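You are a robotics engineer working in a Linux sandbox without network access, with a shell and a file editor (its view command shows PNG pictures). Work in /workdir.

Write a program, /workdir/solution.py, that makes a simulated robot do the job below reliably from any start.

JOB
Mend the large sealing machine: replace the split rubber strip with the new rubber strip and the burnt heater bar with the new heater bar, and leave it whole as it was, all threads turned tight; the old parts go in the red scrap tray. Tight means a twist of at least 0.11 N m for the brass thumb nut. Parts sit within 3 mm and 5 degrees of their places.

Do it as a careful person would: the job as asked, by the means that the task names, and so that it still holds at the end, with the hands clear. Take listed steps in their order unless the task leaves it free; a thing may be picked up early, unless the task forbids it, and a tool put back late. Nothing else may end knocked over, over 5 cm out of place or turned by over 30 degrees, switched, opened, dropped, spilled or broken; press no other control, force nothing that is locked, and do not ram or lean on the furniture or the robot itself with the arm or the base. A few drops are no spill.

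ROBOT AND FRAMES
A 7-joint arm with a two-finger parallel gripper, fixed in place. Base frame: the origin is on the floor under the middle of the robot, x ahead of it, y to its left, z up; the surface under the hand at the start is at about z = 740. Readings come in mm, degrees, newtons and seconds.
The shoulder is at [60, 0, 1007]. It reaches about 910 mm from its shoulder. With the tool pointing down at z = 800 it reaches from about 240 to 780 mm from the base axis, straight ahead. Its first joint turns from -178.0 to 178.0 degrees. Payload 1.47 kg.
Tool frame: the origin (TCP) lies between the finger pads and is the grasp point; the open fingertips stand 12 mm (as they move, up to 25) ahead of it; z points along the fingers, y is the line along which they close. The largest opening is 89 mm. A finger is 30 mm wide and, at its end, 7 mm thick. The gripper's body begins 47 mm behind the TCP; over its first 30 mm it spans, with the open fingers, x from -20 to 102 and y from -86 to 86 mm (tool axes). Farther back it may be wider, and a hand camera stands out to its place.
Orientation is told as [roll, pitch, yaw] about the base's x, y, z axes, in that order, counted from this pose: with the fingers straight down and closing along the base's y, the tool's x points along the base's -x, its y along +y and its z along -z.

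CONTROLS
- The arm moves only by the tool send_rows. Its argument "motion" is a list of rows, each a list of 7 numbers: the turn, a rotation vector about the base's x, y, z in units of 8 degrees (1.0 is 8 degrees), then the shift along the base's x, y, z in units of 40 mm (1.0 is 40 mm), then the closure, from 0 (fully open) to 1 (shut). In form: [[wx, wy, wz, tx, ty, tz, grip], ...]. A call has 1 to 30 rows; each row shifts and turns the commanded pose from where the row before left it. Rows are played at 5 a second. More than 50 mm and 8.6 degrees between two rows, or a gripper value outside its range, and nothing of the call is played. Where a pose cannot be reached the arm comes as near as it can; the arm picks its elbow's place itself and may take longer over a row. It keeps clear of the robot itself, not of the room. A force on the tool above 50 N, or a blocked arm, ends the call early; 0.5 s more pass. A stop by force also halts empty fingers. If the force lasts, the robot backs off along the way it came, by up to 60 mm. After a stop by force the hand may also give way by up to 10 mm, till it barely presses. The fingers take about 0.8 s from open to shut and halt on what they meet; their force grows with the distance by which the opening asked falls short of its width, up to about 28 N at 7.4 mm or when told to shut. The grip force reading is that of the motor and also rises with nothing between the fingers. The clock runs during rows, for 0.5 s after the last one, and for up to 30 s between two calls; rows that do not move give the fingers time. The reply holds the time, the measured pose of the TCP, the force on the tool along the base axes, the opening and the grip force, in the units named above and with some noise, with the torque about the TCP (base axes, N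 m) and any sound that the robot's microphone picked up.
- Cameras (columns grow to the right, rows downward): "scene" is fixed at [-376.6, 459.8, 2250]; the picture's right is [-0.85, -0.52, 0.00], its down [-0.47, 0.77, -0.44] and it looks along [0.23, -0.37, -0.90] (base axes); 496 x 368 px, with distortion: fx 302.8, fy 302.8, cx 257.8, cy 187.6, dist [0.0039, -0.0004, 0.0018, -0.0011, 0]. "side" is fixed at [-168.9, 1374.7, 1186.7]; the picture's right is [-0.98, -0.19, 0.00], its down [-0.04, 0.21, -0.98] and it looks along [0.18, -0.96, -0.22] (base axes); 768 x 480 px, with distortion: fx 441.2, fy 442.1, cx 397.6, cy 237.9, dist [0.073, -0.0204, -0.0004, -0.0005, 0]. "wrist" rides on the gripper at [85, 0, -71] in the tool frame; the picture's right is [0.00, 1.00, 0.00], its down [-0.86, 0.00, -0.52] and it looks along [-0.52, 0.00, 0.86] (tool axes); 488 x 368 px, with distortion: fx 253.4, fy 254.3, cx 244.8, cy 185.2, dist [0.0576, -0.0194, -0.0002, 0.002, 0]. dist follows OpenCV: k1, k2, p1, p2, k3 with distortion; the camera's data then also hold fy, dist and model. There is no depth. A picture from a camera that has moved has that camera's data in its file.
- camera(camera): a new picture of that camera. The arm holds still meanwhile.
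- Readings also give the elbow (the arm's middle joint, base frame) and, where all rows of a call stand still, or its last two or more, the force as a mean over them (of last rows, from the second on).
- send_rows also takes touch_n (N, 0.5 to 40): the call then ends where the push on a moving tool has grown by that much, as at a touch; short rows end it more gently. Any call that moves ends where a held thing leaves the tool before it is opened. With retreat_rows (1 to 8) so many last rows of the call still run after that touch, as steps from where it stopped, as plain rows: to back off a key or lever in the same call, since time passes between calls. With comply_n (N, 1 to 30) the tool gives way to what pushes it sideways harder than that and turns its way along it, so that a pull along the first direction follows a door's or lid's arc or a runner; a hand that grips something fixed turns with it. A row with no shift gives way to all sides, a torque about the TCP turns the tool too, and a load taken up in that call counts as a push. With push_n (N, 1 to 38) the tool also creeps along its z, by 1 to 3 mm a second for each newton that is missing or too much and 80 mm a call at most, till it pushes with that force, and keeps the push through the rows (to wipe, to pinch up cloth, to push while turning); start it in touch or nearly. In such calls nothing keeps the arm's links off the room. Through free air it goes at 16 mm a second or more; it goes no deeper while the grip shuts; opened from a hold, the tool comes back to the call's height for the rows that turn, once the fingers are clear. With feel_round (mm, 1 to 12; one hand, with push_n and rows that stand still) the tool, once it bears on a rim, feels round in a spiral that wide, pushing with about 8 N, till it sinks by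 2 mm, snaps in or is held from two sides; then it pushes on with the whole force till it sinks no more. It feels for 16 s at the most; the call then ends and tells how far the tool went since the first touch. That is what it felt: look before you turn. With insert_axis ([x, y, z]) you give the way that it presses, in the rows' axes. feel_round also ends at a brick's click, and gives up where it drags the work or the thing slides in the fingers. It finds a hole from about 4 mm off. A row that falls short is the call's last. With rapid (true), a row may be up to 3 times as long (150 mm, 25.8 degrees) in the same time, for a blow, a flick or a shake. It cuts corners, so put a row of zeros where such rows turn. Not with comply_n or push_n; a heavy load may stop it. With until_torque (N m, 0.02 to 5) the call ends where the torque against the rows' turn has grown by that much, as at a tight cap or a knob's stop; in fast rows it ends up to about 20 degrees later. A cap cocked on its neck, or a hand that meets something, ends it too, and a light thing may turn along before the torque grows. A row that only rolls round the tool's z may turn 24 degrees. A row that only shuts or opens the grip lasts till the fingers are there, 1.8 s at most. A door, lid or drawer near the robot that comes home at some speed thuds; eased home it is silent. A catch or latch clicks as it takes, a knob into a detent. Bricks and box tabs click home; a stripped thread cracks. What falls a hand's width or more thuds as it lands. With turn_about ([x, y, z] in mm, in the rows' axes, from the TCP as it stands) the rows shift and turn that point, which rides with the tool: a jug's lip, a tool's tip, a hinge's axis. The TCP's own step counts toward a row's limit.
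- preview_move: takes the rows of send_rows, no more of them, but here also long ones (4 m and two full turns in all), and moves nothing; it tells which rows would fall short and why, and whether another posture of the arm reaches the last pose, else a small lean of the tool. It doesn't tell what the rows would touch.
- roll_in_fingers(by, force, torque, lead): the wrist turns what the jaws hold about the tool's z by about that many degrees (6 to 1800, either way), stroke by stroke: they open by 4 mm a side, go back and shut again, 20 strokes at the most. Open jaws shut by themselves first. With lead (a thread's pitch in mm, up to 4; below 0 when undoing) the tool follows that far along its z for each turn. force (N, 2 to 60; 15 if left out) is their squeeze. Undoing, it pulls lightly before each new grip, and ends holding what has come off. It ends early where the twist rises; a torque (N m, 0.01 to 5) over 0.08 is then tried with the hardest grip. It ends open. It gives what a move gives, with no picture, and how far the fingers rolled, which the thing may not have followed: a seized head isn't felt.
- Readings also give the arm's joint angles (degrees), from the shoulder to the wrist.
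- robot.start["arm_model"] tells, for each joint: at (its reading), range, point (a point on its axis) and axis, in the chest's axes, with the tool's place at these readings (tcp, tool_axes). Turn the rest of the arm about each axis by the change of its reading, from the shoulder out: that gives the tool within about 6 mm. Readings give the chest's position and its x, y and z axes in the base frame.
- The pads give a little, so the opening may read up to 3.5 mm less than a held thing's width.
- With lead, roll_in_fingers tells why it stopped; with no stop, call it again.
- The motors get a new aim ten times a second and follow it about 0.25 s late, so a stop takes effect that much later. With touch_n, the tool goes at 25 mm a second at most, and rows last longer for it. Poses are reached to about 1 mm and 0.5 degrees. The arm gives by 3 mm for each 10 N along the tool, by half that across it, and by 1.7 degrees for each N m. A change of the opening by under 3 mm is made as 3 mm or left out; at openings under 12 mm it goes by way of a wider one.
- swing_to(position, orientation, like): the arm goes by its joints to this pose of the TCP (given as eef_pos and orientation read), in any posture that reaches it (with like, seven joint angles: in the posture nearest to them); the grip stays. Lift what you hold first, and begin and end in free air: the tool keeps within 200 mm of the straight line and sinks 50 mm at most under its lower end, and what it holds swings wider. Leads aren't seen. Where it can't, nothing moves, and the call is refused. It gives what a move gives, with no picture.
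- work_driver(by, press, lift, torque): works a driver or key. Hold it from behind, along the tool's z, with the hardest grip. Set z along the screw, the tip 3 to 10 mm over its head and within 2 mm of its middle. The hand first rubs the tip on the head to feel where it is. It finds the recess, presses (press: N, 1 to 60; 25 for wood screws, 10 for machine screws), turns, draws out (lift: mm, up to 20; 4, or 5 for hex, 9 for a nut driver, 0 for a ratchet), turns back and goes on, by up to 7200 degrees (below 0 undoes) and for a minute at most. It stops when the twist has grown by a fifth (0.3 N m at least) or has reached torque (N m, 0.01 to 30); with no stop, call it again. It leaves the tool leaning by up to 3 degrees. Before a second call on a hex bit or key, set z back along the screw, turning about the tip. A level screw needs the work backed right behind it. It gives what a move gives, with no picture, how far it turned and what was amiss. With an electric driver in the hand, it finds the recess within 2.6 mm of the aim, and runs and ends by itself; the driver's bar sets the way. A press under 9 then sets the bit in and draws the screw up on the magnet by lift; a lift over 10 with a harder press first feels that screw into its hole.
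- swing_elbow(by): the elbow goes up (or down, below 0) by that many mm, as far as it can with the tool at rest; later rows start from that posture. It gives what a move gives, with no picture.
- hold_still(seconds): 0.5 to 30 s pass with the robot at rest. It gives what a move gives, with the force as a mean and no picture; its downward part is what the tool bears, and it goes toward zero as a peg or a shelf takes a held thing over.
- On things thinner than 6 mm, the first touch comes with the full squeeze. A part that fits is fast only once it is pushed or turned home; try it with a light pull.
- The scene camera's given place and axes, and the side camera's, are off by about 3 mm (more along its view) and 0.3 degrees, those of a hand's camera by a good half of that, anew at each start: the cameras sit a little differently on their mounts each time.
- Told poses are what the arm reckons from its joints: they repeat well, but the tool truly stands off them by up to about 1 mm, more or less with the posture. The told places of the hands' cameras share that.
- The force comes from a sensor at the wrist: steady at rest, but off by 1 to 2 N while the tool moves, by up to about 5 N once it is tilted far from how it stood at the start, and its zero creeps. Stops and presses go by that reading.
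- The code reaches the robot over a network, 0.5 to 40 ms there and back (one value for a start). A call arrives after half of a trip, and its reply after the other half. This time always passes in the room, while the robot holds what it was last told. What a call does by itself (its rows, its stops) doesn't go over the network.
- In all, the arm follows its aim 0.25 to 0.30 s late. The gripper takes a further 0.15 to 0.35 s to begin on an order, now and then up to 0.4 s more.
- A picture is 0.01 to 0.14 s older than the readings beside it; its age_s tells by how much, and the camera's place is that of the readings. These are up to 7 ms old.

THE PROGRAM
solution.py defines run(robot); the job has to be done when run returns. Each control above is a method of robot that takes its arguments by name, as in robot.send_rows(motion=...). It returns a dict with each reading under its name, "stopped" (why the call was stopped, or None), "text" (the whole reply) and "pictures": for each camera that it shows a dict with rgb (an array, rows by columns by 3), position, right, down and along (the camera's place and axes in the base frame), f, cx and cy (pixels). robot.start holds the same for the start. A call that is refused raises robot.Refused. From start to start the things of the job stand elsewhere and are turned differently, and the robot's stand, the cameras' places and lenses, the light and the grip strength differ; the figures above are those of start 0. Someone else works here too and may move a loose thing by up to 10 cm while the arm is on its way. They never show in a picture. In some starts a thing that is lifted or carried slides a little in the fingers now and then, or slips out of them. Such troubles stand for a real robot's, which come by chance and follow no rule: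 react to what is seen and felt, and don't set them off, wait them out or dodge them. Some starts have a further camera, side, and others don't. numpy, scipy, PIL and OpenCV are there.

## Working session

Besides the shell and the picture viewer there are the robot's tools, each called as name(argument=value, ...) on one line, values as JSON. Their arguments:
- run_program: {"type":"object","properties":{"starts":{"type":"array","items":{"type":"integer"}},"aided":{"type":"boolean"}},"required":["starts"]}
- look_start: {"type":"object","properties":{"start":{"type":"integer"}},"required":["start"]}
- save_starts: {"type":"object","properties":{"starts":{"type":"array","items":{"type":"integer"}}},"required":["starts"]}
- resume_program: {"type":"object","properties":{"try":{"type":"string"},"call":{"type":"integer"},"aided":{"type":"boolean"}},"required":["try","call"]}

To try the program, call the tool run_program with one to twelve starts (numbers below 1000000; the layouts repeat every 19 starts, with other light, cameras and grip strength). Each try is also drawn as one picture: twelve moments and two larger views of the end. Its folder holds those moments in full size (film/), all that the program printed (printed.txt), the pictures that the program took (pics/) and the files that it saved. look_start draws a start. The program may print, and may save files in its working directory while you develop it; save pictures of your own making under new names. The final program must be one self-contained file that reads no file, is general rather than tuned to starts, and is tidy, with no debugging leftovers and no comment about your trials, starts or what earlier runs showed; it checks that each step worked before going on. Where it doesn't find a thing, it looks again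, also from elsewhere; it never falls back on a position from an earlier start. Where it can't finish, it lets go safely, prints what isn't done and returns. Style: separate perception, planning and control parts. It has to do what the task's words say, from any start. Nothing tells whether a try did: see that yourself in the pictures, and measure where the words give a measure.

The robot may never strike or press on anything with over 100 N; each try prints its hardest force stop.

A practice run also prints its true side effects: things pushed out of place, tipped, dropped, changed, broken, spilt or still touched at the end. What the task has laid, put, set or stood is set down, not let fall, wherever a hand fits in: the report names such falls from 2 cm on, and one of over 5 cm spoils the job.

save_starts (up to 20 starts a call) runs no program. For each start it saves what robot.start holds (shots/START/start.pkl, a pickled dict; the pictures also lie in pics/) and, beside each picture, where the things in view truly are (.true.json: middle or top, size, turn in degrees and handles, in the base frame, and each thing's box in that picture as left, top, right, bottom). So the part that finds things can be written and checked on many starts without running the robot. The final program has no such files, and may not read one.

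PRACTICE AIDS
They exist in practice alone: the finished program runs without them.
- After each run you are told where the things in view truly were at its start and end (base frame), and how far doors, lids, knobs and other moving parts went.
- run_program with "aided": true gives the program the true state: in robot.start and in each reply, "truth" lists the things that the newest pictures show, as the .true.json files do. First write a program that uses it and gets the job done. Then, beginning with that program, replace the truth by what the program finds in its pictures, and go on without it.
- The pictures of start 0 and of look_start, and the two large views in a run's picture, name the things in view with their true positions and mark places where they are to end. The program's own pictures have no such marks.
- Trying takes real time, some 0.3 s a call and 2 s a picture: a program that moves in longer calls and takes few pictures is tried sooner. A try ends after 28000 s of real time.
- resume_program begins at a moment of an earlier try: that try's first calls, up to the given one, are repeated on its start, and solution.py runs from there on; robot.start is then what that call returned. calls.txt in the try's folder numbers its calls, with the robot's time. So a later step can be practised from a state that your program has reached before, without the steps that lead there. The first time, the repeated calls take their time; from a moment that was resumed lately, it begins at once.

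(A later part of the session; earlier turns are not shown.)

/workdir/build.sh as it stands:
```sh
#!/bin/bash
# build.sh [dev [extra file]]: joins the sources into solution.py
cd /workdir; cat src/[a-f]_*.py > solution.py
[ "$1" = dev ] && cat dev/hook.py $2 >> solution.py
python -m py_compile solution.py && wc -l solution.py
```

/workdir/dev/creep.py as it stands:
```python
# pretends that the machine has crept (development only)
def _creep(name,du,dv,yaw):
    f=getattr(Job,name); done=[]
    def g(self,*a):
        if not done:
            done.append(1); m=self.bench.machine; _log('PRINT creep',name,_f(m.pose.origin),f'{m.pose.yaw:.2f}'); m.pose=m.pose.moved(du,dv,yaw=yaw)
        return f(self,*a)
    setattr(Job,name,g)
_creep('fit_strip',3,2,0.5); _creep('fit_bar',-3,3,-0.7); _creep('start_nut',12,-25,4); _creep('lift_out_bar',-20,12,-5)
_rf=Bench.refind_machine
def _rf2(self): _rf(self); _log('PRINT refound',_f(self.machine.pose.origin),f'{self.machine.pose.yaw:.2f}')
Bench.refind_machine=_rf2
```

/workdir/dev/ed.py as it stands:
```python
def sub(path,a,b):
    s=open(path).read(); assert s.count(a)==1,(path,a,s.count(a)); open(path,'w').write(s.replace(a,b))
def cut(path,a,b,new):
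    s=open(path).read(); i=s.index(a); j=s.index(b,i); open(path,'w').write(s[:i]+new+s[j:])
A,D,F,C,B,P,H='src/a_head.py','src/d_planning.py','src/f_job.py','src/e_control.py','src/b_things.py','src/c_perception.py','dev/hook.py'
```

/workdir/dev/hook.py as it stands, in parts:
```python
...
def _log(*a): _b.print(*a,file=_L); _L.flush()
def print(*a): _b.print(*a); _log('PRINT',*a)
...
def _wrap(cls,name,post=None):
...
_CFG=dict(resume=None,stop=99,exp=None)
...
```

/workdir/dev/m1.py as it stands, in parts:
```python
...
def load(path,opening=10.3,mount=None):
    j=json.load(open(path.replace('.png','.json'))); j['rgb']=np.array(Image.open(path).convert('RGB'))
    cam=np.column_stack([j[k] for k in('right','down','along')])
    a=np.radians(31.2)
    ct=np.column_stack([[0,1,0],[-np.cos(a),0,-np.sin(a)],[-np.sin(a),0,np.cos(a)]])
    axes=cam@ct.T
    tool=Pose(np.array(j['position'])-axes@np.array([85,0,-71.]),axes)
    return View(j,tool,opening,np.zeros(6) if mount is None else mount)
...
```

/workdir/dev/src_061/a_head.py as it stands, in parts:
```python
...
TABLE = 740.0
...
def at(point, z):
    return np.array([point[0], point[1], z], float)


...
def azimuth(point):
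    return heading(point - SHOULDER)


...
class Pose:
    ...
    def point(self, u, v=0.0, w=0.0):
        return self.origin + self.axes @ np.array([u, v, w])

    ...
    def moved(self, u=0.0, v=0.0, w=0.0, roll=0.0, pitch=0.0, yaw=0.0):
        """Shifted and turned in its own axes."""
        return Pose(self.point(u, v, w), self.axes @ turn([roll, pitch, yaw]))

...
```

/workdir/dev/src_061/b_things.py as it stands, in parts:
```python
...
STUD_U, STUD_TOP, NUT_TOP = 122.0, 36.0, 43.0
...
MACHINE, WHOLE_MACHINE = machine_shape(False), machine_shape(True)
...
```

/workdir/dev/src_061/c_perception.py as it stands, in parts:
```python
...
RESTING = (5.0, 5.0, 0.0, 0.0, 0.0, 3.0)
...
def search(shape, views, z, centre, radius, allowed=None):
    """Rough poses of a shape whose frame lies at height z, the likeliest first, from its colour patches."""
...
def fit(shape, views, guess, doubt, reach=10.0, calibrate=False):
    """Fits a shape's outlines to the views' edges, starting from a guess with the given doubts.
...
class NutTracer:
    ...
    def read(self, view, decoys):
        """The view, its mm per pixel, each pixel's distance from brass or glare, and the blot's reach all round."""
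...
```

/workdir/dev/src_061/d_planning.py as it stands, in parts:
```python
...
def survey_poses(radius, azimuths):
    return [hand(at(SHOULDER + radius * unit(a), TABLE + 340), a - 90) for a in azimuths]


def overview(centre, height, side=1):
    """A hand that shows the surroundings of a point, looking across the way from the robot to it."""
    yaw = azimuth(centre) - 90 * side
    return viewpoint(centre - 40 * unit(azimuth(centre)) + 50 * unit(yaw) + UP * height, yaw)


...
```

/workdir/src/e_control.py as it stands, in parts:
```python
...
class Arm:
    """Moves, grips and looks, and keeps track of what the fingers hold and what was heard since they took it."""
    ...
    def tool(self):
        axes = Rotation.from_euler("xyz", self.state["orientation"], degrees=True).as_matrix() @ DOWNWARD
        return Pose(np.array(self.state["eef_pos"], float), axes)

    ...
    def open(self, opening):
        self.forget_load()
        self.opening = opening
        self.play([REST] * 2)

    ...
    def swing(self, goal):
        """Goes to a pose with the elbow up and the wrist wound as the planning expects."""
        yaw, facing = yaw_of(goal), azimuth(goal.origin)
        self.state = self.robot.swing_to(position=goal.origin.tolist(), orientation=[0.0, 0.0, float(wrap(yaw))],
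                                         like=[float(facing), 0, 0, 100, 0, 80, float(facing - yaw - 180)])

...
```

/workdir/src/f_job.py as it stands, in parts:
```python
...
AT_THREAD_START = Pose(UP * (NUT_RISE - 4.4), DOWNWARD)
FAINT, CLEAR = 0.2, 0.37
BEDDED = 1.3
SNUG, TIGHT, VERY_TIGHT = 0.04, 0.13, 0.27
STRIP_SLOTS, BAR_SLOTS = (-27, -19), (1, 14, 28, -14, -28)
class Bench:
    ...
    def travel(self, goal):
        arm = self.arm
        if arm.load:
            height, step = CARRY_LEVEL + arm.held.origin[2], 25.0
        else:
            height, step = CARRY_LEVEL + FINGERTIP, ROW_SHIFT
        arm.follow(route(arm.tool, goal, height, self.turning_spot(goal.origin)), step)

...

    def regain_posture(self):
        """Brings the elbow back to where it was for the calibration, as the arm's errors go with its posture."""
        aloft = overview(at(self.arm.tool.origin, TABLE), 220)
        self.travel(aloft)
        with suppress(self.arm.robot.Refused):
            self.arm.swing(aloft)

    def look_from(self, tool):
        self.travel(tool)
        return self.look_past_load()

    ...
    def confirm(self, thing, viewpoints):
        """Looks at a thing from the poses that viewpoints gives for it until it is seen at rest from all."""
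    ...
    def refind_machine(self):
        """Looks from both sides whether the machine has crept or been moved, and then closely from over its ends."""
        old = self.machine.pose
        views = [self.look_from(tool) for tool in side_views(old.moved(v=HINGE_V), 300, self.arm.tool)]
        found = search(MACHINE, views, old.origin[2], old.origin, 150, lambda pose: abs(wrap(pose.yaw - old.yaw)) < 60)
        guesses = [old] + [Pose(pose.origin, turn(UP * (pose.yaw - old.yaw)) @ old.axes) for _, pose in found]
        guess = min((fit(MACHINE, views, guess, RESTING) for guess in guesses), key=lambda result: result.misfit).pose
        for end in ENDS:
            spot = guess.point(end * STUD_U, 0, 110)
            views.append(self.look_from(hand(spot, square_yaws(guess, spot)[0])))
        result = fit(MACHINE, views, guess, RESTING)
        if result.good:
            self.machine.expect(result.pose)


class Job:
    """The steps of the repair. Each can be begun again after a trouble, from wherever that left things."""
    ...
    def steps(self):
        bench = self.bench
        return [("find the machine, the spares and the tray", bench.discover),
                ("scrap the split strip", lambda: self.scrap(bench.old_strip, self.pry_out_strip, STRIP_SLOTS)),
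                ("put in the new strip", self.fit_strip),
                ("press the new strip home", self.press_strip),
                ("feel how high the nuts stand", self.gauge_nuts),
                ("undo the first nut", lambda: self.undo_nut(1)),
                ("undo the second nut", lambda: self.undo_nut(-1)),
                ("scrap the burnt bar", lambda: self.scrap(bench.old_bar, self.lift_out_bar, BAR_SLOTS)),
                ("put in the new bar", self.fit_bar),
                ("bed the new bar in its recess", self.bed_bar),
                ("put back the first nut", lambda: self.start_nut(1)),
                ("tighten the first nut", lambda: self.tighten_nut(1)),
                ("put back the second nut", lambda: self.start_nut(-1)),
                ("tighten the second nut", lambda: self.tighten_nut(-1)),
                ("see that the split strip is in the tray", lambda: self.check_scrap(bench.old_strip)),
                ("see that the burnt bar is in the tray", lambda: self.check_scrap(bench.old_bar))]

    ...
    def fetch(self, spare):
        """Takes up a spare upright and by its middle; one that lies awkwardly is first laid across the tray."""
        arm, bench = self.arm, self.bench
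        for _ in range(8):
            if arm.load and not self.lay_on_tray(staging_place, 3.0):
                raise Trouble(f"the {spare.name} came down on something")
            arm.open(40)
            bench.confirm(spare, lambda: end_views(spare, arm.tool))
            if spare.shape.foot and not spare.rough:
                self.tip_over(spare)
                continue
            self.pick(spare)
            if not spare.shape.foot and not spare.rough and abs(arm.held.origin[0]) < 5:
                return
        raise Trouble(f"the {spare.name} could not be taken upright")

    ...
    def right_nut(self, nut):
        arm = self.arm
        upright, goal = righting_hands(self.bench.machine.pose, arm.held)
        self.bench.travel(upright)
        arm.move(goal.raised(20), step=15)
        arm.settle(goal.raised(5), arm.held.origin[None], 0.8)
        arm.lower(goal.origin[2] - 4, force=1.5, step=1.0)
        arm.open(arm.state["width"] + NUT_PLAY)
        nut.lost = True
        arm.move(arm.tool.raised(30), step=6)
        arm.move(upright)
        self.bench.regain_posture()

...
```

```bash
cd /workdir && ls runs/*/log.txt | wc -l; python - <<'E'
import glob,re,os
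for f in sorted(glob.glob('runs/*/log.txt'))[-40:]:
    q=None; out=[]
    for l in open(f):
        g=re.search(r'q3 (-?\d+)',l)
        if g: q=int(g.group(1))
        if l.startswith('STEP'): out.append(f'{l.split()[1]}:{q}')
    if len(out)>5: print(f[5:-8],' '.join(out))
E
python - <<'E'
import pickle,glob
f=sorted(glob.glob('/workdir/shots/*/start.pkl'))[0]
d=pickle.load(open(f,'rb')); 
for j in d['arm_model']['joints'] if 'joints' in d['arm_model'] else d['arm_model'].items(): print(j)
E
```

```text
111
036_start115 0:None 1:None 2:None 3:None 4:None 5:None 6:None 7:None 8:None 9:None 10:None 11:None 12:None
036_start117 0:None 1:None 2:None 3:None 4:None 5:None 6:None 7:None 8:None 9:None 10:None 11:None 12:None
036_start118 0:None 1:None 2:None 3:None 4:None 5:None 6:None 7:None 8:None 9:None 10:None 11:None 12:None
036_start127 0:None 1:None 2:None 3:None 4:None 5:None 6:None 7:None 8:None 9:None 10:None 11:None 12:None
036_start129 0:None 1:None 2:None 3:None 4:None 5:None 6:None 7:None 8:None 9:None 10:None 11:None 12:None
036_start130 0:None 1:None 2:None 3:None 4:None 5:None 6:None 7:None 8:None 9:None 10:None 11:None 12:None
036_start131 0:None 1:None 2:None 3:None 4:None 5:None 6:None 7:None 8:None 9:None 10:None 11:None 12:None
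036_start132 0:None 1:None 2:None 3:None 4:None 5:None 6:None 7:None 8:None 9:None 10:None 11:None 12:None
042_start118 9:None 10:None 11:None 12:None 13:None 14:None
043_start140 0:None 1:None 2:None 3:None 4:None 5:None 6:None 7:None 8:None 9:None 10:None 11:None 12:None 13:None 14:None
043_start141 0:None 1:None 2:None 3:None 4:None 5:None 6:None 7:None 8:None 9:None 10:None 11:None 12:None 13:None 14:None
043_start147 0:None 1:None 2:None 3:None 4:None 5:None 6:None 7:None 8:None 9:None 10:None 11:None
057_start179 0:None 1:31 2:-5 3:12 4:13 5:34 6:36 7:-1 8:28
057_start182 0:None 1:48 2:9 3:27 4:25 5:48 6:38 7:-1 8:5
057_start187 0:None 1:39 2:4 3:-6 4:-6 5:26 6:30 7:-6 8:16
062_start190 0:None 1:36 2:10 3:24 4:24 5:26 6:15 7:40 8:2 9:24 10:24 11:11 12:17 13:-9 14:25 15:14
062_start196 0:None 1:63 2:23 3:37 4:34 5:39 6:3 7:25 8:-14 9:1 10:5 11:23 12:9 13:-9 14:22 15:-2
062_start199 0:None 1:12 2:-8 3:-14 4:-13 5:-23 6:11 7:37 8:0 9:19 10:21 11:-4 12:12 13:-12 14:22 15:10
069_start198 0:None 1:38 2:2 3:7 4:5 5:1 6:35 7:38 8:8 9:31 10:28 11:38 12:70 13:21 14:51 15:76
069_start201 0:None 1:57 2:22 3:51 4:48 5:75 6:84 7:66 8:45 9:67 10:74 11:62 12:86 13:41 14:67 15:90
069_start203 0:None 1:55 2:17 3:68 4:65 5:96 6:93 7:77 8:113 9:110 10:70 11:142 12:111 13:110 14:136 15:105
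('at', [70.32, -50.94, -40.74, 122.92, -30.81, 98.66, -143.23])
('range', [[-175.0, 175.0], [-116.0, 118.0], [-175.0, 175.0], [-3.0, 181.0], [-175.0, 175.0], [-95.0, 178.0], [-175.0, 175.0]])
('point', [[60.0, 0.0, 0.0], [60.0, 0.0, 0.0], [-16.6, -214.2, 184.6], [24.1, -202.2, 215.5], [311.3, -37.9, 333.2], [311.3, -37.9, 333.2], [372.3, 7.6, 236.2]])
('axis', [[0.0, 0.0, 1.0], [-0.9416, 0.3368, 0.0], [-0.2615, -0.7311, 0.6301], [-0.575, 0.6424, 0.5067], [0.7929, 0.5902, 0.1515], [-0.5972, 0.8021, 0.0006], [0.0004, 0.001, -1.0]])
('slides', [False, False, False, False, False, False, False])
('tcp', [372.3, 7.7, 86.4])
('tool_axes', [[-1.0, 0.0018, -0.0004], [0.0018, 1.0, 0.001], [0.0004, 0.001, -1.0]])
```

```bash
cd /workdir && python - <<'E'
exec(open('dev/ed.py').read())
sub(F,'''        guess = min((fit(MACHINE, views, guess, RESTING) for guess in guesses), key=lambda result: result.misfit).pose
''','''        fits = [fit(MACHINE, views, guess.moved(u), RESTING) for guess in guesses for u in (0, 7, -7)]
        guess = min(fits, key=lambda result: result.misfit).pose
''')
cut(F,'    def regain_posture(self):','    def look_from','''    def regain_posture(self, slack=ELBOW_SLACK):
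        """Brings a strayed elbow back to where it was for the calibration, as the arm's errors go with its posture."""
        if abs(self.arm.state["joint angles"][2]) >= slack:
            aloft = overview(at(self.arm.tool.origin, TABLE), 220)
            self.travel(aloft)
            with suppress(self.arm.robot.Refused):
                self.arm.swing(aloft)

''')
sub(F,'self.bench.regain_posture()','self.bench.regain_posture(slack=0)')
sub(F,'''FAINT, CLEAR = 0.2, 0.37
''','''FAINT, CLEAR = 0.2, 0.37
ELBOW_SLACK = 70.0
''')
sub(F,'''            arm.open(40)
            bench.confirm(spare''','''            arm.open(40)
            bench.regain_posture()
            bench.confirm(spare''')
sub(F,'''        bench = self.bench
        spot = bench.machine.pose.point(end * STUD_U, 0, 90)
''','''        bench = self.bench
        bench.regain_posture()
        spot = bench.machine.pose.point(end * STUD_U, 0, 90)
''')
E
./build.sh dev dev/creep.py; awk 'length>120' src/*.py; grep -n "look_at_stud" -B4 src/f_job.py | head -60
```

```text
2202 solution.py
608-            self.bench.refind_machine()
609-            raise Trouble("the nuts were not felt where they had been seen")
610-        self.height_errors += errors
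611-
612:    def look_at_stud(self, end):
--
648-    def unscrew_nut(self, end):
649-        """Turns the nut till it lifts off. One that jams, having fallen onto its stud, is first turned back."""
650-        arm, nut = self.arm, self.bench.nuts[end]
651-        arm.open(NUT_OPENING)
652:        stud = self.look_at_stud(end)
--
771-        """Puts the nut on its stud, unless it has fallen onto it, and turns it until the thread holds it."""
772-        arm, nut = self.arm, self.bench.nuts[end]
773-        if arm.load or nut.lost or nut.rough:
774-            self.recover_nut(end)
775:        stud = self.look_at_stud(end)
```

```bash
cd /workdir && python - <<'E'
exec(open('dev/ed.py').read())
sub(F,'''            aloft = overview(at(self.arm.tool.origin, TABLE), 220)
''','''            aloft, = survey_poses(440, [azimuth(self.arm.tool.origin)])
''')
E
cat >> dev/creep.py <<'E'
_wrap(Bench,'regain_posture')
E
./build.sh dev dev/creep.py
```

```text
2203 solution.py
```

run_program(starts=[203,201,206], aided=true)

```text
start 203: the program ran to its end; ended at 1157 s after 642 calls; force stops 0; side effects: none; picture: runs/070_start203/film.png
truly, at the start (base frame, mm): large vacuum sealer middle [396.0, 252.0, 758.0], turned -88.0 degrees; new heater bar middle [604.0, 238.0, 746.0], turned -90.0 degrees; brass thumb nut middle [364.0, 373.0, 773.0], turned -88.0 degrees; brass thumb nut middle [373.0, 129.0, 773.0], turned -88.0 degrees; foam ring middle [410.0, 253.0, 768.0], turned -88.0 degrees; foam ring middle [486.0, 256.0, 768.0], turned -88.0 degrees; new rubber strip middle [654.0, 297.0, 747.0], turned -91.0 degrees; split rubber strip middle [528.0, 257.0, 767.0], turned -88.0 degrees; burnt heater bar middle [368.0, 251.0, 767.0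], turned -88.0 degrees; scrap top [484.0, -22.0, 744.0], turned -98.0 degrees; large sealer lid middle [500.0, 256.0, 752.0], turned to 180.0 degrees (shut 0.0, open 180.0); red scrap tray middle [484.0, -22.0, 751.0], turned -98.0 degrees; leaflet middle [811.0, 184.0, 873.0], turned -98.0 degrees
truly, at the end (base frame, mm): large vacuum sealer middle [395.0, 252.0, 758.0], turned -88.0 degrees; new heater bar middle [367.0, 251.0, 767.0], turned -88.0 degrees; brass thumb nut middle [362.0, 373.0, 773.0], turned -111.0 degrees; brass thumb nut middle [372.0, 129.0, 773.0], turned 26.0 degrees; foam ring middle [409.0, 253.0, 768.0], turned -88.0 degrees; foam ring middle [485.0, 256.0, 768.0], turned -88.0 degrees; new rubber strip middle [527.0, 258.0, 767.0], turned -88.0 degrees; split rubber strip middle [487.0, 4.0, 751.0], turned 172.0 degrees; burnt heater bar middle [484.0, -24.0, 750.0], turned 172.0 degrees; scrap top [485.0, -22.0, 744.0], turned -98.0 degrees; red scrap tray middle [485.0, -22.0, 751.0], turned -98.0 degrees; large sealer lid middle [498.0, 256.0, 752.0], turned to 180.0 degrees (shut 0.0, open 180.0); leaflet middle [811.0, 184.0, 873.0], turned -98.0 degrees
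truly, parts that move: large sealer lid turns from 0 (shut) to 180 (open) degrees: 180 at the start, 180 to 180 on the way, 180 at the end; white card box right lid wing turns from 90 (shut) to 0 (open) degrees: 0 at the start, 0 to 0 on the way, 0 at the end; white card box lid flap turns from 90 (shut) to 0 (open) degrees: 0 at the start, 0 to 0 on the way, 0 at the end; white card box right back ear turns from 90 (shut) to 0 (open) degrees: 0 at the start, 0 to 0 on the way, 0 at the end; white card box lid turns from 90 (shut) to 0 (open) degrees: 0 at the start, 0 to 0 on the way, 0 at the end; white card box left lid wing turns from 90 (shut) to 0 (open) degrees: 0 at the start, 0 to 0 on the way, 0 at the end
Trouble: the machine was not where it had been.
Trouble: the machine was not where it had been.
Trouble: the machine was not where it had been.
Trouble: the machine was not where it had been.
A nut is tight, at 0.16 N m.
A nut is tight, at 0.20 N m.

start 201: the program ran to its end; ended at 1723 s after 901 calls; force stops 0; side effects: none; picture: runs/070_start201/film.png
truly, at the start (base frame, mm): large vacuum sealer middle [432.0, 359.0, 759.0], turned -95.0 degrees; new heater bar middle [515.0, 132.0, 746.0], turned 173.0 degrees; brass thumb nut middle [414.0, 482.0, 775.0], turned -95.0 degrees; brass thumb nut middle [394.0, 239.0, 774.0], turned -95.0 degrees; foam ring middle [446.0, 357.0, 769.0], turned -95.0 degrees; foam ring middle [522.0, 351.0, 769.0], turned -95.0 degrees; new rubber strip middle [665.0, 286.0, 747.0], turned -113.0 degrees; split rubber strip middle [563.0, 347.0, 768.0], turned -95.0 degrees; burnt heater bar middle [404.0, 361.0, 768.0], turned -95.0 degrees; scrap top [564.0, 5.0, 744.0], turned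 -103.0 degrees; large sealer lid middle [535.0, 350.0, 753.0], turned to 180.0 degrees (shut 0.0, open 180.0); white card box lid flap middle [513.0, 519.0, 742.0], turned to -0.6 degrees (shut 90.0, open 0.0)
truly, at the end (base frame, mm): large vacuum sealer middle [434.0, 358.0, 759.0], turned -96.0 degrees; new heater bar middle [407.0, 360.0, 768.0], turned -96.0 degrees; brass thumb nut middle [418.0, 482.0, 775.0], turned -170.0 degrees; brass thumb nut middle [394.0, 239.0, 774.0], turned -49.0 degrees; foam ring middle [448.0, 356.0, 769.0], turned -96.0 degrees; foam ring middle [524.0, 349.0, 769.0], turned -96.0 degrees; new rubber strip middle [566.0, 345.0, 768.0], turned -96.0 degrees; split rubber strip middle [573.0, 29.0, 751.0], turned 167.0 degrees; burnt heater bar middle [567.0, 5.0, 750.0], turned 167.0 degrees; scrap top [566.0, 5.0, 744.0], turned -103.0 degrees; red scrap tray middle [566.0, 5.0, 751.0], turned -103.0 degrees; large sealer lid middle [537.0, 348.0, 753.0], turned to 180.0 degrees (shut 0.0, open 180.0)
truly, parts that move: large sealer lid turns from 0 (shut) to 180 (open) degrees: 180 at the start, 180 to 180 on the way, 180 at the end; white card box lid flap turns from 90 (shut) to 0 (open) degrees: -0.6 at the start, -0.6 to -0.2 on the way, -0.3 at the end; white card box right lid wing turns from 90 (shut) to 0 (open) degrees: 0.1 at the start, 0 to 0.1 on the way, 0.1 at the end; white card box lid turns from 90 (shut) to 0 (open) degrees: 0.1 at the start, 0 to 0.1 on the way, 0 at the end; white card box left lid wing turns from 90 (shut) to 0 (open) degrees: -0 at the start, -0 to -0 on the way, -0 at the end; white card box right back ear turns from 90 (shut) to 0 (open) degrees: 0 at the start, 0 to 0 on the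 way, 0 at the end; white card box back wall turns from 90 (shut) to 0 (open) degrees: -0 at the start, -0 to -0 on the way, -0 at the end
Trouble: the machine was not where it had been.
Trouble: the thumb nut slipped from the fingers.
Trouble: the thumb nut slipped from the fingers.
Trouble: the thumb nut slipped from the fingers.
Trouble: the machine was not where it had been.
Trouble: the machine was not where it had been.
Trouble: the machine was not where it had been.
A nut is tight, at 0.17 N m.
A nut is tight, at 0.17 N m.

start 206: the program ran to its end; ended at 1274 s after 716 calls; force stops 0; side effects: none; picture: runs/070_start206/film.png
truly, at the start (base frame, mm): large vacuum sealer middle [476.0, 363.0, 759.0], turned -90.0 degrees; new heater bar middle [691.0, 334.0, 746.0], turned -104.0 degrees; brass thumb nut middle [448.0, 485.0, 776.0], turned -90.0 degrees; brass thumb nut middle [447.0, 241.0, 774.0], turned -90.0 degrees; foam ring middle [490.0, 363.0, 769.0], turned -90.0 degrees; foam ring middle [566.0, 363.0, 769.0], turned -90.0 degrees; new rubber strip middle [495.0, 130.0, 745.0], turned 23.0 degrees; split rubber strip middle [608.0, 363.0, 768.0], turned -90.0 degrees; burnt heater bar middle [448.0, 364.0, 769.0], turned -90.0 degrees; scrap top [569.0, -24.0, 744.0], turned -81.0 degrees; white card box right lid wing middle [422.0, 598.0, 742.0], turned to -0.0 degrees (shut 90.0, open 0.0)
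truly, at the end (base frame, mm): large vacuum sealer middle [477.0, 362.0, 759.0], turned -91.0 degrees; new heater bar middle [449.0, 363.0, 769.0], turned -91.0 degrees; brass thumb nut middle [451.0, 484.0, 776.0], turned 133.0 degrees; brass thumb nut middle [447.0, 240.0, 774.0], turned 18.0 degrees; foam ring middle [491.0, 362.0, 769.0], turned -91.0 degrees; foam ring middle [567.0, 360.0, 769.0], turned -91.0 degrees; new rubber strip middle [609.0, 360.0, 768.0], turned -91.0 degrees; split rubber strip middle [566.0, 1.0, 751.0], turned -171.0 degrees; burnt heater bar middle [573.0, -27.0, 750.0], turned -171.0 degrees; scrap top [570.0, -24.0, 744.0], turned -81.0 degrees; red scrap tray middle [570.0, -24.0, 751.0], turned -81.0 degrees
truly, parts that move: white card box right lid wing turns from 90 (shut) to 0 (open) degrees: -0 at the start, -0 to -0 on the way, -0 at the end; large sealer lid turns from 0 (shut) to 180 (open) degrees: 180 at the start, 180 to 180 on the way, 180 at the end; white card box lid flap turns from 90 (shut) to 0 (open) degrees: -0.2 at the start, -0.3 to -0.1 on the way, -0.2 at the end; white card box lid turns from 90 (shut) to 0 (open) degrees: 0 at the start, 0 to 0 on the way, -0 at the end; white card box left lid wing turns from 90 (shut) to 0 (open) degrees: 0 at the start, 0 to 0.1 on the way, 0.1 at the end; white card box right back ear turns from 90 (shut) to 0 (open) degrees: -0 at the start, -0 to -0 on the way, -0 at the end; white card box back wall turns from 90 (shut) to 0 (open) degrees: -0 at the start, -0 to -0 on the way, -0 at the end
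Trouble: the machine was not where it had been.
Trouble: the machine was not where it had been.
Trouble: the machine was not where it had been.
Trouble: the machine was not where it had been.
A nut is tight, at 0.18 N m.
A nut is tight, at 0.18 N m.
```

```bash
cd /workdir; for s in 203 201 206; do echo == $s; grep -n "PRINT creep\|PRINT refound\|snap" runs/070_start$s/log.txt | cut -c1-120; done; python - <<'E'
import glob,re
for f in sorted(glob.glob('runs/070*/log.txt')):
    q=None; out=[]; L=open(f).read().split('\n')
    for l in L:
        g=re.search(r'q3 (-?\d+)',l)
        if g: q=int(g.group(1))
        if l.startswith('STEP'): out.append(f'{l.split()[1]}:{q}')
    print(f[5:-8],' '.join(out))
    for i,l in enumerate(L):
        if '> regain_posture' in l and ' . #' in L[i+1] and any('swing' in m for m in L[i+1:i+4]):
            print('   ',[re.search(r'q3 (-?\d+)',m).group(1) for m in L[i+1:i+4] if 'q3' in m])
        if l.strip().startswith('> feel_onto_stud'):
            ind=len(l)-len(l.lstrip()); n=0
            for m in L[i+1:]:
                if len(m)-len(m.lstrip())<=ind: break
                n+='> carry_nut' in m
            print('    stud tries',n)
E
./build.sh; md5sum solution.py; grep -c "DEV HOOK" solution.py
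```

```text
== 203
99:PRINT creep fit_strip 367.5 252.2 740.2 -87.77
202:PRINT refound 367.3 252.4 740.2 -87.75
305: . #144 2r d[0.0 0.0 -2.0] t267 p 527.9 258.2 790.2 o 0.0 0.1 -87.8 F -5.4 -3.1 12.6 T -0.12 0.08 -0.07 w 10.8 q3 23
507:PRINT creep lift_out_bar 367.3 252.4 740.2 -87.75
543:PRINT refound 366.6 252.3 740.2 -87.78
578:PRINT creep fit_bar 366.6 252.3 740.2 -87.78
676:PRINT refound 366.4 252.2 740.2 -87.69
796:PRINT creep start_nut 366.4 252.2 740.2 -87.69
827:PRINT refound 366.5 252.2 740.2 -87.72
== 201
100:PRINT creep fit_strip 404.8 360.1 740.5 -94.85
204:PRINT refound 405.2 360.3 740.5 -94.95
307: . #146 2r d[0.0 0.0 -2.0] t268 p 564.1 346.6 791.8 o 0.1 0.1 -94.9 F -4.3 -4.8 9.1 T 0.06 0.09 0.01 w 10.8 q3 49 q7
805:PRINT creep lift_out_bar 405.2 360.3 740.5 -94.95
845:PRINT refound 406.2 360.0 740.5 -95.20
879:PRINT creep fit_bar 406.2 360.0 740.5 -95.20
984:PRINT refound 406.1 360.1 740.5 -95.23
1120:PRINT creep start_nut 406.1 360.1 740.5 -95.23
1160:PRINT refound 406.1 360.3 740.5 -95.24
== 206
100:PRINT creep fit_strip 448.1 363.5 741.1 -90.27
392:PRINT refound 448.0 363.6 741.1 -90.25
492: . #218 2r d[0.0 0.0 -2.0] t394 p 607.6 362.1 793.1 o -0.5 -0.6 89.8 F -0.5 -1.7 6.4 T -0.04 0.20 -0.04 w 10.9 q3 10
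683:PRINT creep lift_out_bar 448.0 363.6 741.1 -90.25
723:PRINT refound 448.2 363.3 741.2 -90.37
764:PRINT creep fit_bar 448.2 363.3 741.2 -90.37
866:PRINT refound 448.2 363.4 741.2 -90.36
982:PRINT creep start_nut 448.2 363.4 741.2 -90.36
1022:PRINT refound 448.4 363.3 741.0 -90.39
070_start201 0:None 1:57 2:22 3:49 4:46 5:73 6:26 7:-27 8:-9 9:46 10:50 11:-6 12:18 13:-12 14:22 15:8
    ['114', '2', '2']
    ['18', '0']
    ['2', '1']
    ['147', '3', '-6']
    stud tries 1
    stud tries 2
070_start203 0:None 1:55 2:16 3:23 4:23 5:20 6:5 7:37 8:28 9:34 10:35 11:20 12:4 13:-5 14:23 15:-3
    ['120', '-0', '-5']
    ['62', '0', '-6']
    ['140', '4', '2']
    stud tries 1
    stud tries 1
070_start206 0:None 1:35 2:1 3:10 4:7 5:4 6:35 7:37 8:16 9:25 10:22 11:30 12:59 13:13 14:45 15:57
    stud tries 1
    stud tries 1
2095 solution.py
72da0fbf1d31c10067b979ff06466253  solution.py
0
```

```bash
cd /workdir && cat > dev/snap.py <<'E'
# early snap on odd layouts, unheard snap on even ones (development only)
_CFG['stop']=4
_fs=Job.fit_strip
def _fs2(self):
    mode='early' if self.bench.machine.pose.origin[1]>300 else 'deaf'; _log('PRINT mode',mode)
    lower,play=Arm.lower,Arm.play
    if mode=='early':
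        Arm.lower=lambda s,z,force=2.0,step=1.5: lower(s,z-8,20.0,step) if step==1.0 and force==2.0 and s.load else lower(s,z,force,step)
    else:
        def deaf(s,*a,**k):
            r=play(s,*a,**k); s.sounds=s.sounds.replace('snap',''); return r
        Arm.play=deaf
    try: return _fs(self)
    finally: Arm.lower,Arm.play=lower,play
Job.fit_strip=_fs2
E
./build.sh dev dev/snap.py
```

```text
2205 solution.py
```

run_program(starts=[201,203], aided=true)

```text
start 201: the program ran to its end; ended at 209 s after 121 calls; force stops 0; side effects: none; picture: runs/071_start201/film.png
truly, at the start (base frame, mm): large vacuum sealer middle [432.0, 359.0, 759.0], turned -95.0 degrees; new heater bar middle [515.0, 132.0, 746.0], turned 173.0 degrees; brass thumb nut middle [414.0, 482.0, 775.0], turned -95.0 degrees; brass thumb nut middle [394.0, 239.0, 774.0], turned -95.0 degrees; foam ring middle [446.0, 357.0, 769.0], turned -95.0 degrees; foam ring middle [522.0, 351.0, 769.0], turned -95.0 degrees; new rubber strip middle [665.0, 286.0, 747.0], turned -113.0 degrees; split rubber strip middle [563.0, 347.0, 768.0], turned -95.0 degrees; burnt heater bar middle [404.0, 361.0, 768.0], turned -95.0 degrees; scrap top [564.0, 5.0, 744.0], turned -103.0 degrees; large sealer lid middle [535.0, 350.0, 753.0], turned to 180.0 degrees (shut 0.0, open 180.0); white card box lid flap middle [513.0, 519.0, 742.0], turned to -0.6 degrees (shut 90.0, open 0.0)
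truly, at the end (base frame, mm): large vacuum sealer middle [432.0, 359.0, 759.0], turned -95.0 degrees; new heater bar middle [515.0, 132.0, 746.0], turned 173.0 degrees; brass thumb nut middle [415.0, 483.0, 775.0], turned -95.0 degrees; brass thumb nut middle [394.0, 239.0, 774.0], turned -95.0 degrees; foam ring middle [446.0, 357.0, 769.0], turned -95.0 degrees; foam ring middle [522.0, 351.0, 769.0], turned -95.0 degrees; new rubber strip middle [564.0, 347.0, 768.0], turned -95.0 degrees; split rubber strip middle [572.0, 30.0, 751.0], turned 167.0 degrees; burnt heater bar middle [404.0, 361.0, 768.0], turned -95.0 degrees; scrap top [564.0, 6.0, 744.0], turned -103.0 degrees; large sealer lid middle [535.0, 350.0, 753.0], turned to 180.0 degrees (shut 0.0, open 180.0); white card box lid flap middle [513.0, 519.0, 742.0], turned to -0.3 degrees (shut 90.0, open 0.0); red scrap tray middle [564.0, 6.0, 751.0], turned -103.0 degrees; white card box right lid wing middle [422.0, 598.0, 742.0], turned to 0.1 degrees (shut 90.0, open 0.0); white card box lid middle [513.0, 600.0, 742.0], turned to 0.1 degrees (shut 90.0, open 0.0)
truly, parts that move: large sealer lid turns from 0 (shut) to 180 (open) degrees: 180 at the start, 180 to 180 on the way, 180 at the end; white card box lid flap turns from 90 (shut) to 0 (open) degrees: -0.6 at the start, -0.6 to -0.3 on the way, -0.3 at the end; white card box right lid wing turns from 90 (shut) to 0 (open) degrees: 0.1 at the start, 0.1 to 0.1 on the way, 0.1 at the end; white card box lid turns from 90 (shut) to 0 (open) degrees: 0.1 at the start, 0 to 0.1 on the way, 0.1 at the end; white card box left lid wing turns from 90 (shut) to 0 (open) degrees: -0 at the start, -0 to -0 on the way, -0 at the end; white card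 box right back ear turns from 90 (shut) to 0 (open) degrees: 0 at the start, 0 to 0 on the way, 0 at the end

start 203: the program ran to its end; ended at 209 s after 129 calls; force stops 0; side effects: none; picture: runs/071_start203/film.png
truly, at the start (base frame, mm): large vacuum sealer middle [396.0, 252.0, 758.0], turned -88.0 degrees; new heater bar middle [604.0, 238.0, 746.0], turned -90.0 degrees; brass thumb nut middle [364.0, 373.0, 773.0], turned -88.0 degrees; brass thumb nut middle [373.0, 129.0, 773.0], turned -88.0 degrees; foam ring middle [410.0, 253.0, 768.0], turned -88.0 degrees; foam ring middle [486.0, 256.0, 768.0], turned -88.0 degrees; new rubber strip middle [654.0, 297.0, 747.0], turned -91.0 degrees; split rubber strip middle [528.0, 257.0, 767.0], turned -88.0 degrees; burnt heater bar middle [368.0, 251.0, 767.0], turned -88.0 degrees; scrap top [484.0, -22.0, 744.0], turned -98.0 degrees; large sealer lid middle [500.0, 256.0, 752.0], turned to 180.0 degrees (shut 0.0, open 180.0); red scrap tray middle [484.0, -22.0, 751.0], turned -98.0 degrees; leaflet middle [811.0, 184.0, 873.0], turned -98.0 degrees
truly, at the end (base frame, mm): large vacuum sealer middle [396.0, 252.0, 758.0], turned -88.0 degrees; new heater bar middle [604.0, 238.0, 746.0], turned -90.0 degrees; brass thumb nut middle [364.0, 373.0, 773.0], turned -88.0 degrees; brass thumb nut middle [373.0, 130.0, 773.0], turned -88.0 degrees; foam ring middle [410.0, 253.0, 768.0], turned -88.0 degrees; foam ring middle [486.0, 256.0, 768.0], turned -88.0 degrees; new rubber strip middle [528.0, 257.0, 767.0], turned -88.0 degrees; split rubber strip middle [487.0, 5.0, 751.0], turned 172.0 degrees; burnt heater bar middle [368.0, 251.0, 767.0], turned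 -88.0 degrees; scrap top [484.0, -22.0, 744.0], turned -98.0 degrees; large sealer lid middle [500.0, 256.0, 752.0], turned to 180.0 degrees (shut 0.0, open 180.0); red scrap tray middle [484.0, -22.0, 751.0], turned -98.0 degrees; white card box lid flap middle [463.0, 519.0, 741.0], turned to 0.0 degrees (shut 90.0, open 0.0); white card box right lid wing middle [372.0, 598.0, 741.0], turned to 0.0 degrees (shut 90.0, open 0.0); white card box lid middle [463.0, 600.0, 741.0], turned to 0.0 degrees (shut 90.0, open 0.0); leaflet middle [811.0, 184.0, 873.0], turned -98.0 degrees
truly, parts that move: large sealer lid turns from 0 (shut) to 180 (open) degrees: 180 at the start, 180 to 180 on the way, 180 at the end; white card box right lid wing turns from 90 (shut) to 0 (open) degrees: 0 at the start, 0 to 0 on the way, 0 at the end; white card box lid flap turns from 90 (shut) to 0 (open) degrees: 0 at the start, 0 to 0 on the way, 0 at the end; white card box right back ear turns from 90 (shut) to 0 (open) degrees: 0 at the start, 0 to 0 on the way, 0 at the end; white card box lid turns from 90 (shut) to 0 (open) degrees: 0 at the start, 0 to 0 on the way, 0 at the end; white card box left lid wing turns from 90 (shut) to 0 (open) degrees: 0 at the start, 0 to 0 on the way, 0 at the end
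```

```bash
cd /workdir && ./build.sh; for s in 201 203; do grep "PRINT" runs/071_start$s/log.txt; grep -B3 -A14 "snap" runs/071_start$s/log.txt | cut -c1-200; echo; done
```

```text
2095 solution.py
PRINT mode early
  . #98 4r d[0.0 -0.6 0.8] t174 p 564.1 345.9 798.5 o 0.3 0.2 -95.3 F 0.2 0.1 -0.3 T 0.00 0.04 0.00 w 10.8 q3 38 q7 -31   TRUE 564 346 775 y-95 t0 767 782
  . #99 4r d[0.0 0.3 -0.1] t175 p 563.6 346.7 798.6 o 0.1 0.7 -94.8 F 0.0 -0.2 -0.1 T 0.03 0.00 0.00 w 10.8 q3 38 q7 -32   TRUE 563 348 775 y-95 t1 766 783
  . #100 11r d[0.0 0.0 -6.5] touch t179 p 564.2 346.6 793.0 o 0.1 0.6 -94.8 F 0.3 0.2 1.1 T -0.09 0.02 0.01 w 10.8 q3 38 q7 -32 stopped in row 11: the force on the tool chan  TRUE 564 348 769 y-95 t1 
 . #101 14r d[0.0 0.0 -12.6] touch t182 p 563.8 346.7 791.5 o 0.2 0.2 -94.9 F -0.4 -0.7 1.5 T 0.00 -0.03 -0.02 w 10.8 q3 38 q7 -32 stopped in row 14: the force on the tool chan {'heard': 'snap'} TRUE 
 . #102 2r d[0.0 0.0 0.0] t183 p 563.8 346.7 791.6 o 0.2 0.2 -94.9 F -0.3 -0.1 1.3 T -0.02 -0.02 -0.01 w 10.8 q3 38 q7 -32   TRUE 564 347 768 y-95 t0 760 775
 . #103 2r d[0.0 0.0 0.0] t184 p 564.3 347.0 791.1 o 0.2 0.2 -94.8 F 0.1 -0.1 0.0 T 0.01 0.02 0.00 w 23.9 q3 38 q7 -32   
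STEP 3 at call 103
> press_strip
 > touch_top 14.0 80
  . #104 2r d[0.0 0.0 19.3] t185 p 564.5 347.0 809.8 o 0.2 0.2 -94.9 F 0.2 -0.3 0.2 T 0.04 0.04 0.00 w 23.9 q3 38 q7 -32   
  . #105 2r d[0.0 0.0 0.0] t187 p 564.5 347.0 809.8 o 0.2 0.2 -94.9 F 0.5 -0.2 0.1 T 0.03 0.08 0.00 w 0.0 q3 38 q7 -32   
  . #106 8r d[-7.1 -80.4 -3.4] t189 p 556.8 266.4 807.0 o 0.2 0.2 -94.9 F 0.3 -0.1 -0.1 T 0.02 0.04 0.01 w 0.0 q3 40 q7 -38   
  . #107 9r d[0.0 0.0 -11.6] touch t191 p 556.6 266.2 798.3 o 0.2 0.2 -94.9 F -0.2 -0.1 0.8 T 0.01 0.01 0.01 w 0.0 q3 39 q7 -38 stopped in row 8: the force on the tool chang  
 < touch_top -0.09
 . #108 2r d[0.0 0.0 -2.0] t192 p 556.8 266.2 797.9 o 0.3 0.2 -94.9 F -0.6 -0.7 3.4 T 0.00 0.05 0.02 w 0.0 q3 39 q7 -38   
 . #109 2r d[0.0 0.0 -2.0] t193 p 556.9 266.2 797.8 o 0.3 0.2 -94.8 F -2.9 -2.6 7.9 T 0.04 0.13 0.01 w 0.0 q3 39 q7 -38   
 . #110 2r d[0.0 0.0 -2.0] t194 p 557.1 266.3 797.8 o 0.3 0.3 -94.8 F -4.0 -2.9 10.0 T -0.01 0.12 0.02 w 0.0 q3 39 q7 -38   
 . #111 2r d[0.0 0.0 4.5] t194 p 557.1 266.3 798.0 o 0.2 0.2 -94.9 F -0.8 -0.9 2.9 T 0.05 0.05 0.01 w 0.0 q3 39 q7 -38   

PRINT mode deaf
 . #97 2r d[0.0 0.0 -2.0] t171 p 528.4 258.9 792.5 o 0.1 0.1 -87.9 F -0.8 -1.2 2.9 T 0.12 -0.03 0.01 w 10.8 q3 29 q7 -49   TRUE 529 258 768 y-88 t0 761 775
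 . #98 2r d[0.0 0.0 -2.0] t172 p 528.5 258.9 792.4 o 0.1 0.1 -87.9 F -2.6 -2.1 6.2 T 0.11 0.00 0.00 w 10.8 q3 29 q7 -49   TRUE 529 258 768 y-88 t0 761 775
 . #99 2r d[0.0 0.0 -2.0] t173 p 528.5 259.0 792.2 o 0.0 0.0 -87.9 F -4.2 -3.1 9.9 T 0.08 0.09 -0.01 w 10.8 q3 29 q7 -49   TRUE 529 258 768 y-88 t0 760 775
 . #100 2r d[0.0 0.0 -2.0] t174 p 527.9 258.7 791.6 o -0.1 0.0 -87.9 F -6.9 -5.3 13.6 T 0.05 0.16 0.02 w 10.8 q3 29 q7 -49  {'heard': 'snap'} TRUE 528 257 767 y-88 t0 760 774
 . #101 2r d[0.0 0.0 -2.0] t174 p 527.9 258.7 791.6 o -0.1 0.0 -87.9 F -7.6 -6.6 16.9 T 0.07 0.19 0.02 w 10.8 q3 29 q7 -49   TRUE 528 257 767 y-88 t0 760 774
 . #102 2r d[0.0 0.0 -2.0] t176 p 527.9 258.7 791.5 o -0.1 0.0 -87.9 F -9.2 -7.6 20.9 T 0.05 0.23 0.03 w 10.8 q3 29 q7 -49   TRUE 528 257 767 y-88 t0 760 774
 . #103 2r d[0.0 0.0 -2.0] t176 p 528.0 258.7 791.5 o -0.1 0.0 -87.9 F -11.1 -8.8 24.9 T 0.01 0.29 0.02 w 10.8 q3 29 q7 -49   TRUE 528 257 767 y-88 t0 760 774
 . #104 2r d[0.0 0.0 -2.0] t177 p 528.0 258.8 791.5 o -0.1 -0.1 -87.9 F -12.7 -9.7 28.7 T -0.05 0.33 0.02 w 10.8 q3 29 q7 -49   TRUE 528 257 767 y-88 t0 760 774
 . #105 2r d[0.0 0.0 -2.0] t178 p 528.0 258.8 791.5 o -0.1 -0.2 -87.9 F -14.2 -10.6 32.6 T -0.14 0.38 0.02 w 10.8 q3 29 q7 -49   TRUE 528 257 767 y-88 t0 760 774
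 . #106 2r d[0.0 0.0 15.4] t179 p 527.9 258.8 791.5 o 0.0 -0.2 -87.9 F -1.4 -2.3 3.1 T -0.02 -0.01 0.03 w 10.8 q3 29 q7 -49   TRUE 528 257 767 y-88 t0 760 774
 . #107 2r d[0.0 0.0 1.0] t180 p 527.8 258.8 791.8 o 0.1 -0.2 -87.9 F -0.7 -0.5 1.1 T -0.02 -0.09 0.02 w 10.8 q3 29 q7 -49   TRUE 528 257 767 y-88 t0 760 774
 . #108 13r d[0.0 0.0 12.0] touch t181 p 527.8 258.8 791.8 o 0.1 -0.2 -87.9 F -0.3 -0.2 -0.3 T -0.01 -0.08 0.02 w 10.8 q3 29 q7 -49 stopped in row 3: the force on the tool chang  TRUE 528 257 767 y-88
 . #109 2r d[0.0 0.0 0.0] t183 p 527.8 258.8 791.8 o 0.1 -0.2 -87.9 F 0.0 -0.1 0.0 T 0.00 -0.02 0.01 w 24.0 q3 29 q7 -49   
STEP 3 at call 109
> press_strip
 > touch_top 14.0 80
  . #110 2r d[0.0 0.0 18.8] t184 p 528.2 259.2 810.5 o 0.1 -0.2 -87.9 F 0.0 -0.1 0.0 T 0.02 -0.01 0.00 w 24.0 q3 30 q7 -50   
  . #111 2r d[0.0 0.0 0.0] t185 p 528.2 259.2 810.5 o 0.1 -0.2 -87.9 F 0.0 0.0 0.0 T 0.00 -0.01 0.00 w 0.0 q3 30 q7 -50   
```

```bash
cd /workdir && ./build.sh && awk 'length>120' solution.py; python - <<'E'
import ast,re
s=open('solution.py').read(); t=ast.parse(s)
names=set()
for n in ast.walk(t):
    if isinstance(n,(ast.FunctionDef,ast.ClassDef)): names.add(n.name)
for n in t.body:
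    if isinstance(n,ast.Assign):
        for x in ast.walk(n.targets[0]):
            if isinstance(x,ast.Name): names.add(x.id)
    if isinstance(n,(ast.Import,ast.ImportFrom)):
        for a in n.names: names.add(a.asname or a.name)
print('unused',[n for n in names if len(re.findall(r'\b'+n+r'\b',s))<2])
print(re.findall(r'open\(["\']|pickle|truth|DEV',s))
E
cp solution.py dev/solution_072.py; cp -r src dev/src_072; md5sum solution.py; diff dev/solution_061.py solution.py
```

```text
2095 solution.py
unused ['run']
[]
72da0fbf1d31c10067b979ff06466253  solution.py
1124c1124
<     """Moves, grips and looks, and keeps track of what the fingers hold."""
---
>     """Moves, grips and looks, and keeps track of what the fingers hold and what was heard since they took it."""
1201,1202c1201,1202
<         """Presses on from a touch up to a force or a sound, eases off and tells whether the sound came."""
<         self.sounds, start, depth = "", self.z, 0.0
---
>         """Presses on from a touch up to a force or a sound, eases off and tells whether the sound has come."""
>         start, depth = self.z, 0.0
1243c1243
<         self.load, self.held = thing, held
---
>         self.load, self.held, self.sounds = thing, held, ""
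1268a1269
> ELBOW_SLACK = 70.0
1322,1327c1323,1329
<     def regain_posture(self):
<         """Brings the elbow back to where it was for the calibration, as the arm's errors go with its posture."""
<         aloft = overview(at(self.arm.tool.origin, TABLE), 220)
<         self.travel(aloft)
<         with suppress(self.arm.robot.Refused):
<             self.arm.swing(aloft)
---
>     def regain_posture(self, slack=ELBOW_SLACK):
>         """Brings a strayed elbow back to where it was for the calibration, as the arm's errors go with its posture."""
>         if abs(self.arm.state["joint angles"][2]) >= slack:
>             aloft, = survey_poses(440, [azimuth(self.arm.tool.origin)])
>             self.travel(aloft)
>             with suppress(self.arm.robot.Refused):
>                 self.arm.swing(aloft)
1331c1333
<         return self.arm.look()
---
>         return self.look_past_load()
1499a1502
>         """Looks from both sides whether the machine has crept or been moved, and then closely from over its ends."""
1501,1511c1504,1514
<         self.travel(overview(old.point(0, HINGE_V), 260))
<         view = self.look_past_load()
<         for _, guess in search(MACHINE, [view], old.origin[2], old.origin, 150)[:1]:
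<             views = [view]
<             for end in ENDS:
<                 spot = guess.point(end * STUD_U, 0, 110)
<                 self.travel(hand(spot, square_yaws(guess, spot)[0]))
<                 views.append(self.look_past_load())
<             result = fit(MACHINE, views, Pose(guess.origin, turn(UP * (guess.yaw - old.yaw)) @ old.axes), RESTING)
<             if result.good:
<                 self.machine.expect(result.pose)
---
>         views = [self.look_from(tool) for tool in side_views(old.moved(v=HINGE_V), 300, self.arm.tool)]
>         found = search(MACHINE, views, old.origin[2], old.origin, 150, lambda pose: abs(wrap(pose.yaw - old.yaw)) < 60)
>         guesses = [old] + [Pose(pose.origin, turn(UP * (pose.yaw - old.yaw)) @ old.axes) for _, pose in found]
>         fits = [fit(MACHINE, views, guess.moved(u), RESTING) for guess in guesses for u in (0, 7, -7)]
>         guess = min(fits, key=lambda result: result.misfit).pose
>         for end in ENDS:
>             spot = guess.point(end * STUD_U, 0, 110)
>             views.append(self.look_from(hand(spot, square_yaws(guess, spot)[0])))
>         result = fit(MACHINE, views, guess, RESTING)
>         if result.good:
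>             self.machine.expect(result.pose)
1556c1559,1560
<         arm.open(arm.state["width"] + 8)
---
>         if arm.state["width"] > 5:
>             arm.open(arm.state["width"] + 8)
1644a1649
>             bench.regain_posture()
1678,1679c1683,1684
<         bench.travel(hand_for(target, arm.held).moved(u=40).at_height(CARRY_LEVEL + arm.held.origin[2]))
<         return hand_for(seat.carried(bench.machine_here(bench.look_past_load())), arm.held)
---
>         view = bench.look_from(hand_for(target, arm.held).moved(u=40).at_height(CARRY_LEVEL + arm.held.origin[2]))
>         return hand_for(seat.carried(bench.machine_here(view)), arm.held)
1692c1697
<         """Tries the load on its seat and round about, until it sinks that far below the seat's rim."""
---
>         """Tries the load on its seat and round about, until it sinks that far below the seat's rim or snaps in."""
1701c1706
<             if arm.z < home.origin[2] + rim - sink:
---
>             if arm.z < home.origin[2] + rim - sink or "snap" in arm.sounds:
1793a1799
>         """Presses the strip in till it snaps, which the lightest touch may bring about, or till it bears a pull."""
1795,1800c1801,1808
<         self.fetch(self.bench.new_strip)
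<         home = self.feel_into(GROOVE, DECK - GROOVE_FLOOR, 1.3, 2.0)
<         arm.lower(home.origin[2] - 3, step=1.0)
<         if not arm.press(32, until="snap"):
<             arm.move(home.raised(9), step=4)
<             raise Trouble("the new strip did not snap into its groove")
---
>         if "snap" not in arm.sounds:
>             self.fetch(self.bench.new_strip)
>             home = self.feel_into(GROOVE, DECK - GROOVE_FLOOR, 1.3, 2.0)
>             arm.lower(home.origin[2] - 3, step=1.0)
>             if not arm.press(32, until="snap"):
>                 arm.move(arm.tool.raised(1))
>                 if not arm.feel(12, 3.0):
>                     raise Trouble("the new strip did not snap into its groove")
1861a1870
>         bench.regain_posture()
1863,1864c1872,1873
<         bench.travel(hand(spot, square_yaws(bench.machine.pose, spot)[0]))
<         return bench.machine_here(bench.look_past_load()).moved(end * STUD_U, 0, DECK)
---
>         view = bench.look_from(hand(spot, square_yaws(bench.machine.pose, spot)[0]))
>         return bench.machine_here(view).moved(end * STUD_U, 0, DECK)
1964c1973
<         self.bench.regain_posture()
---
>         self.bench.regain_posture(slack=0)
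```

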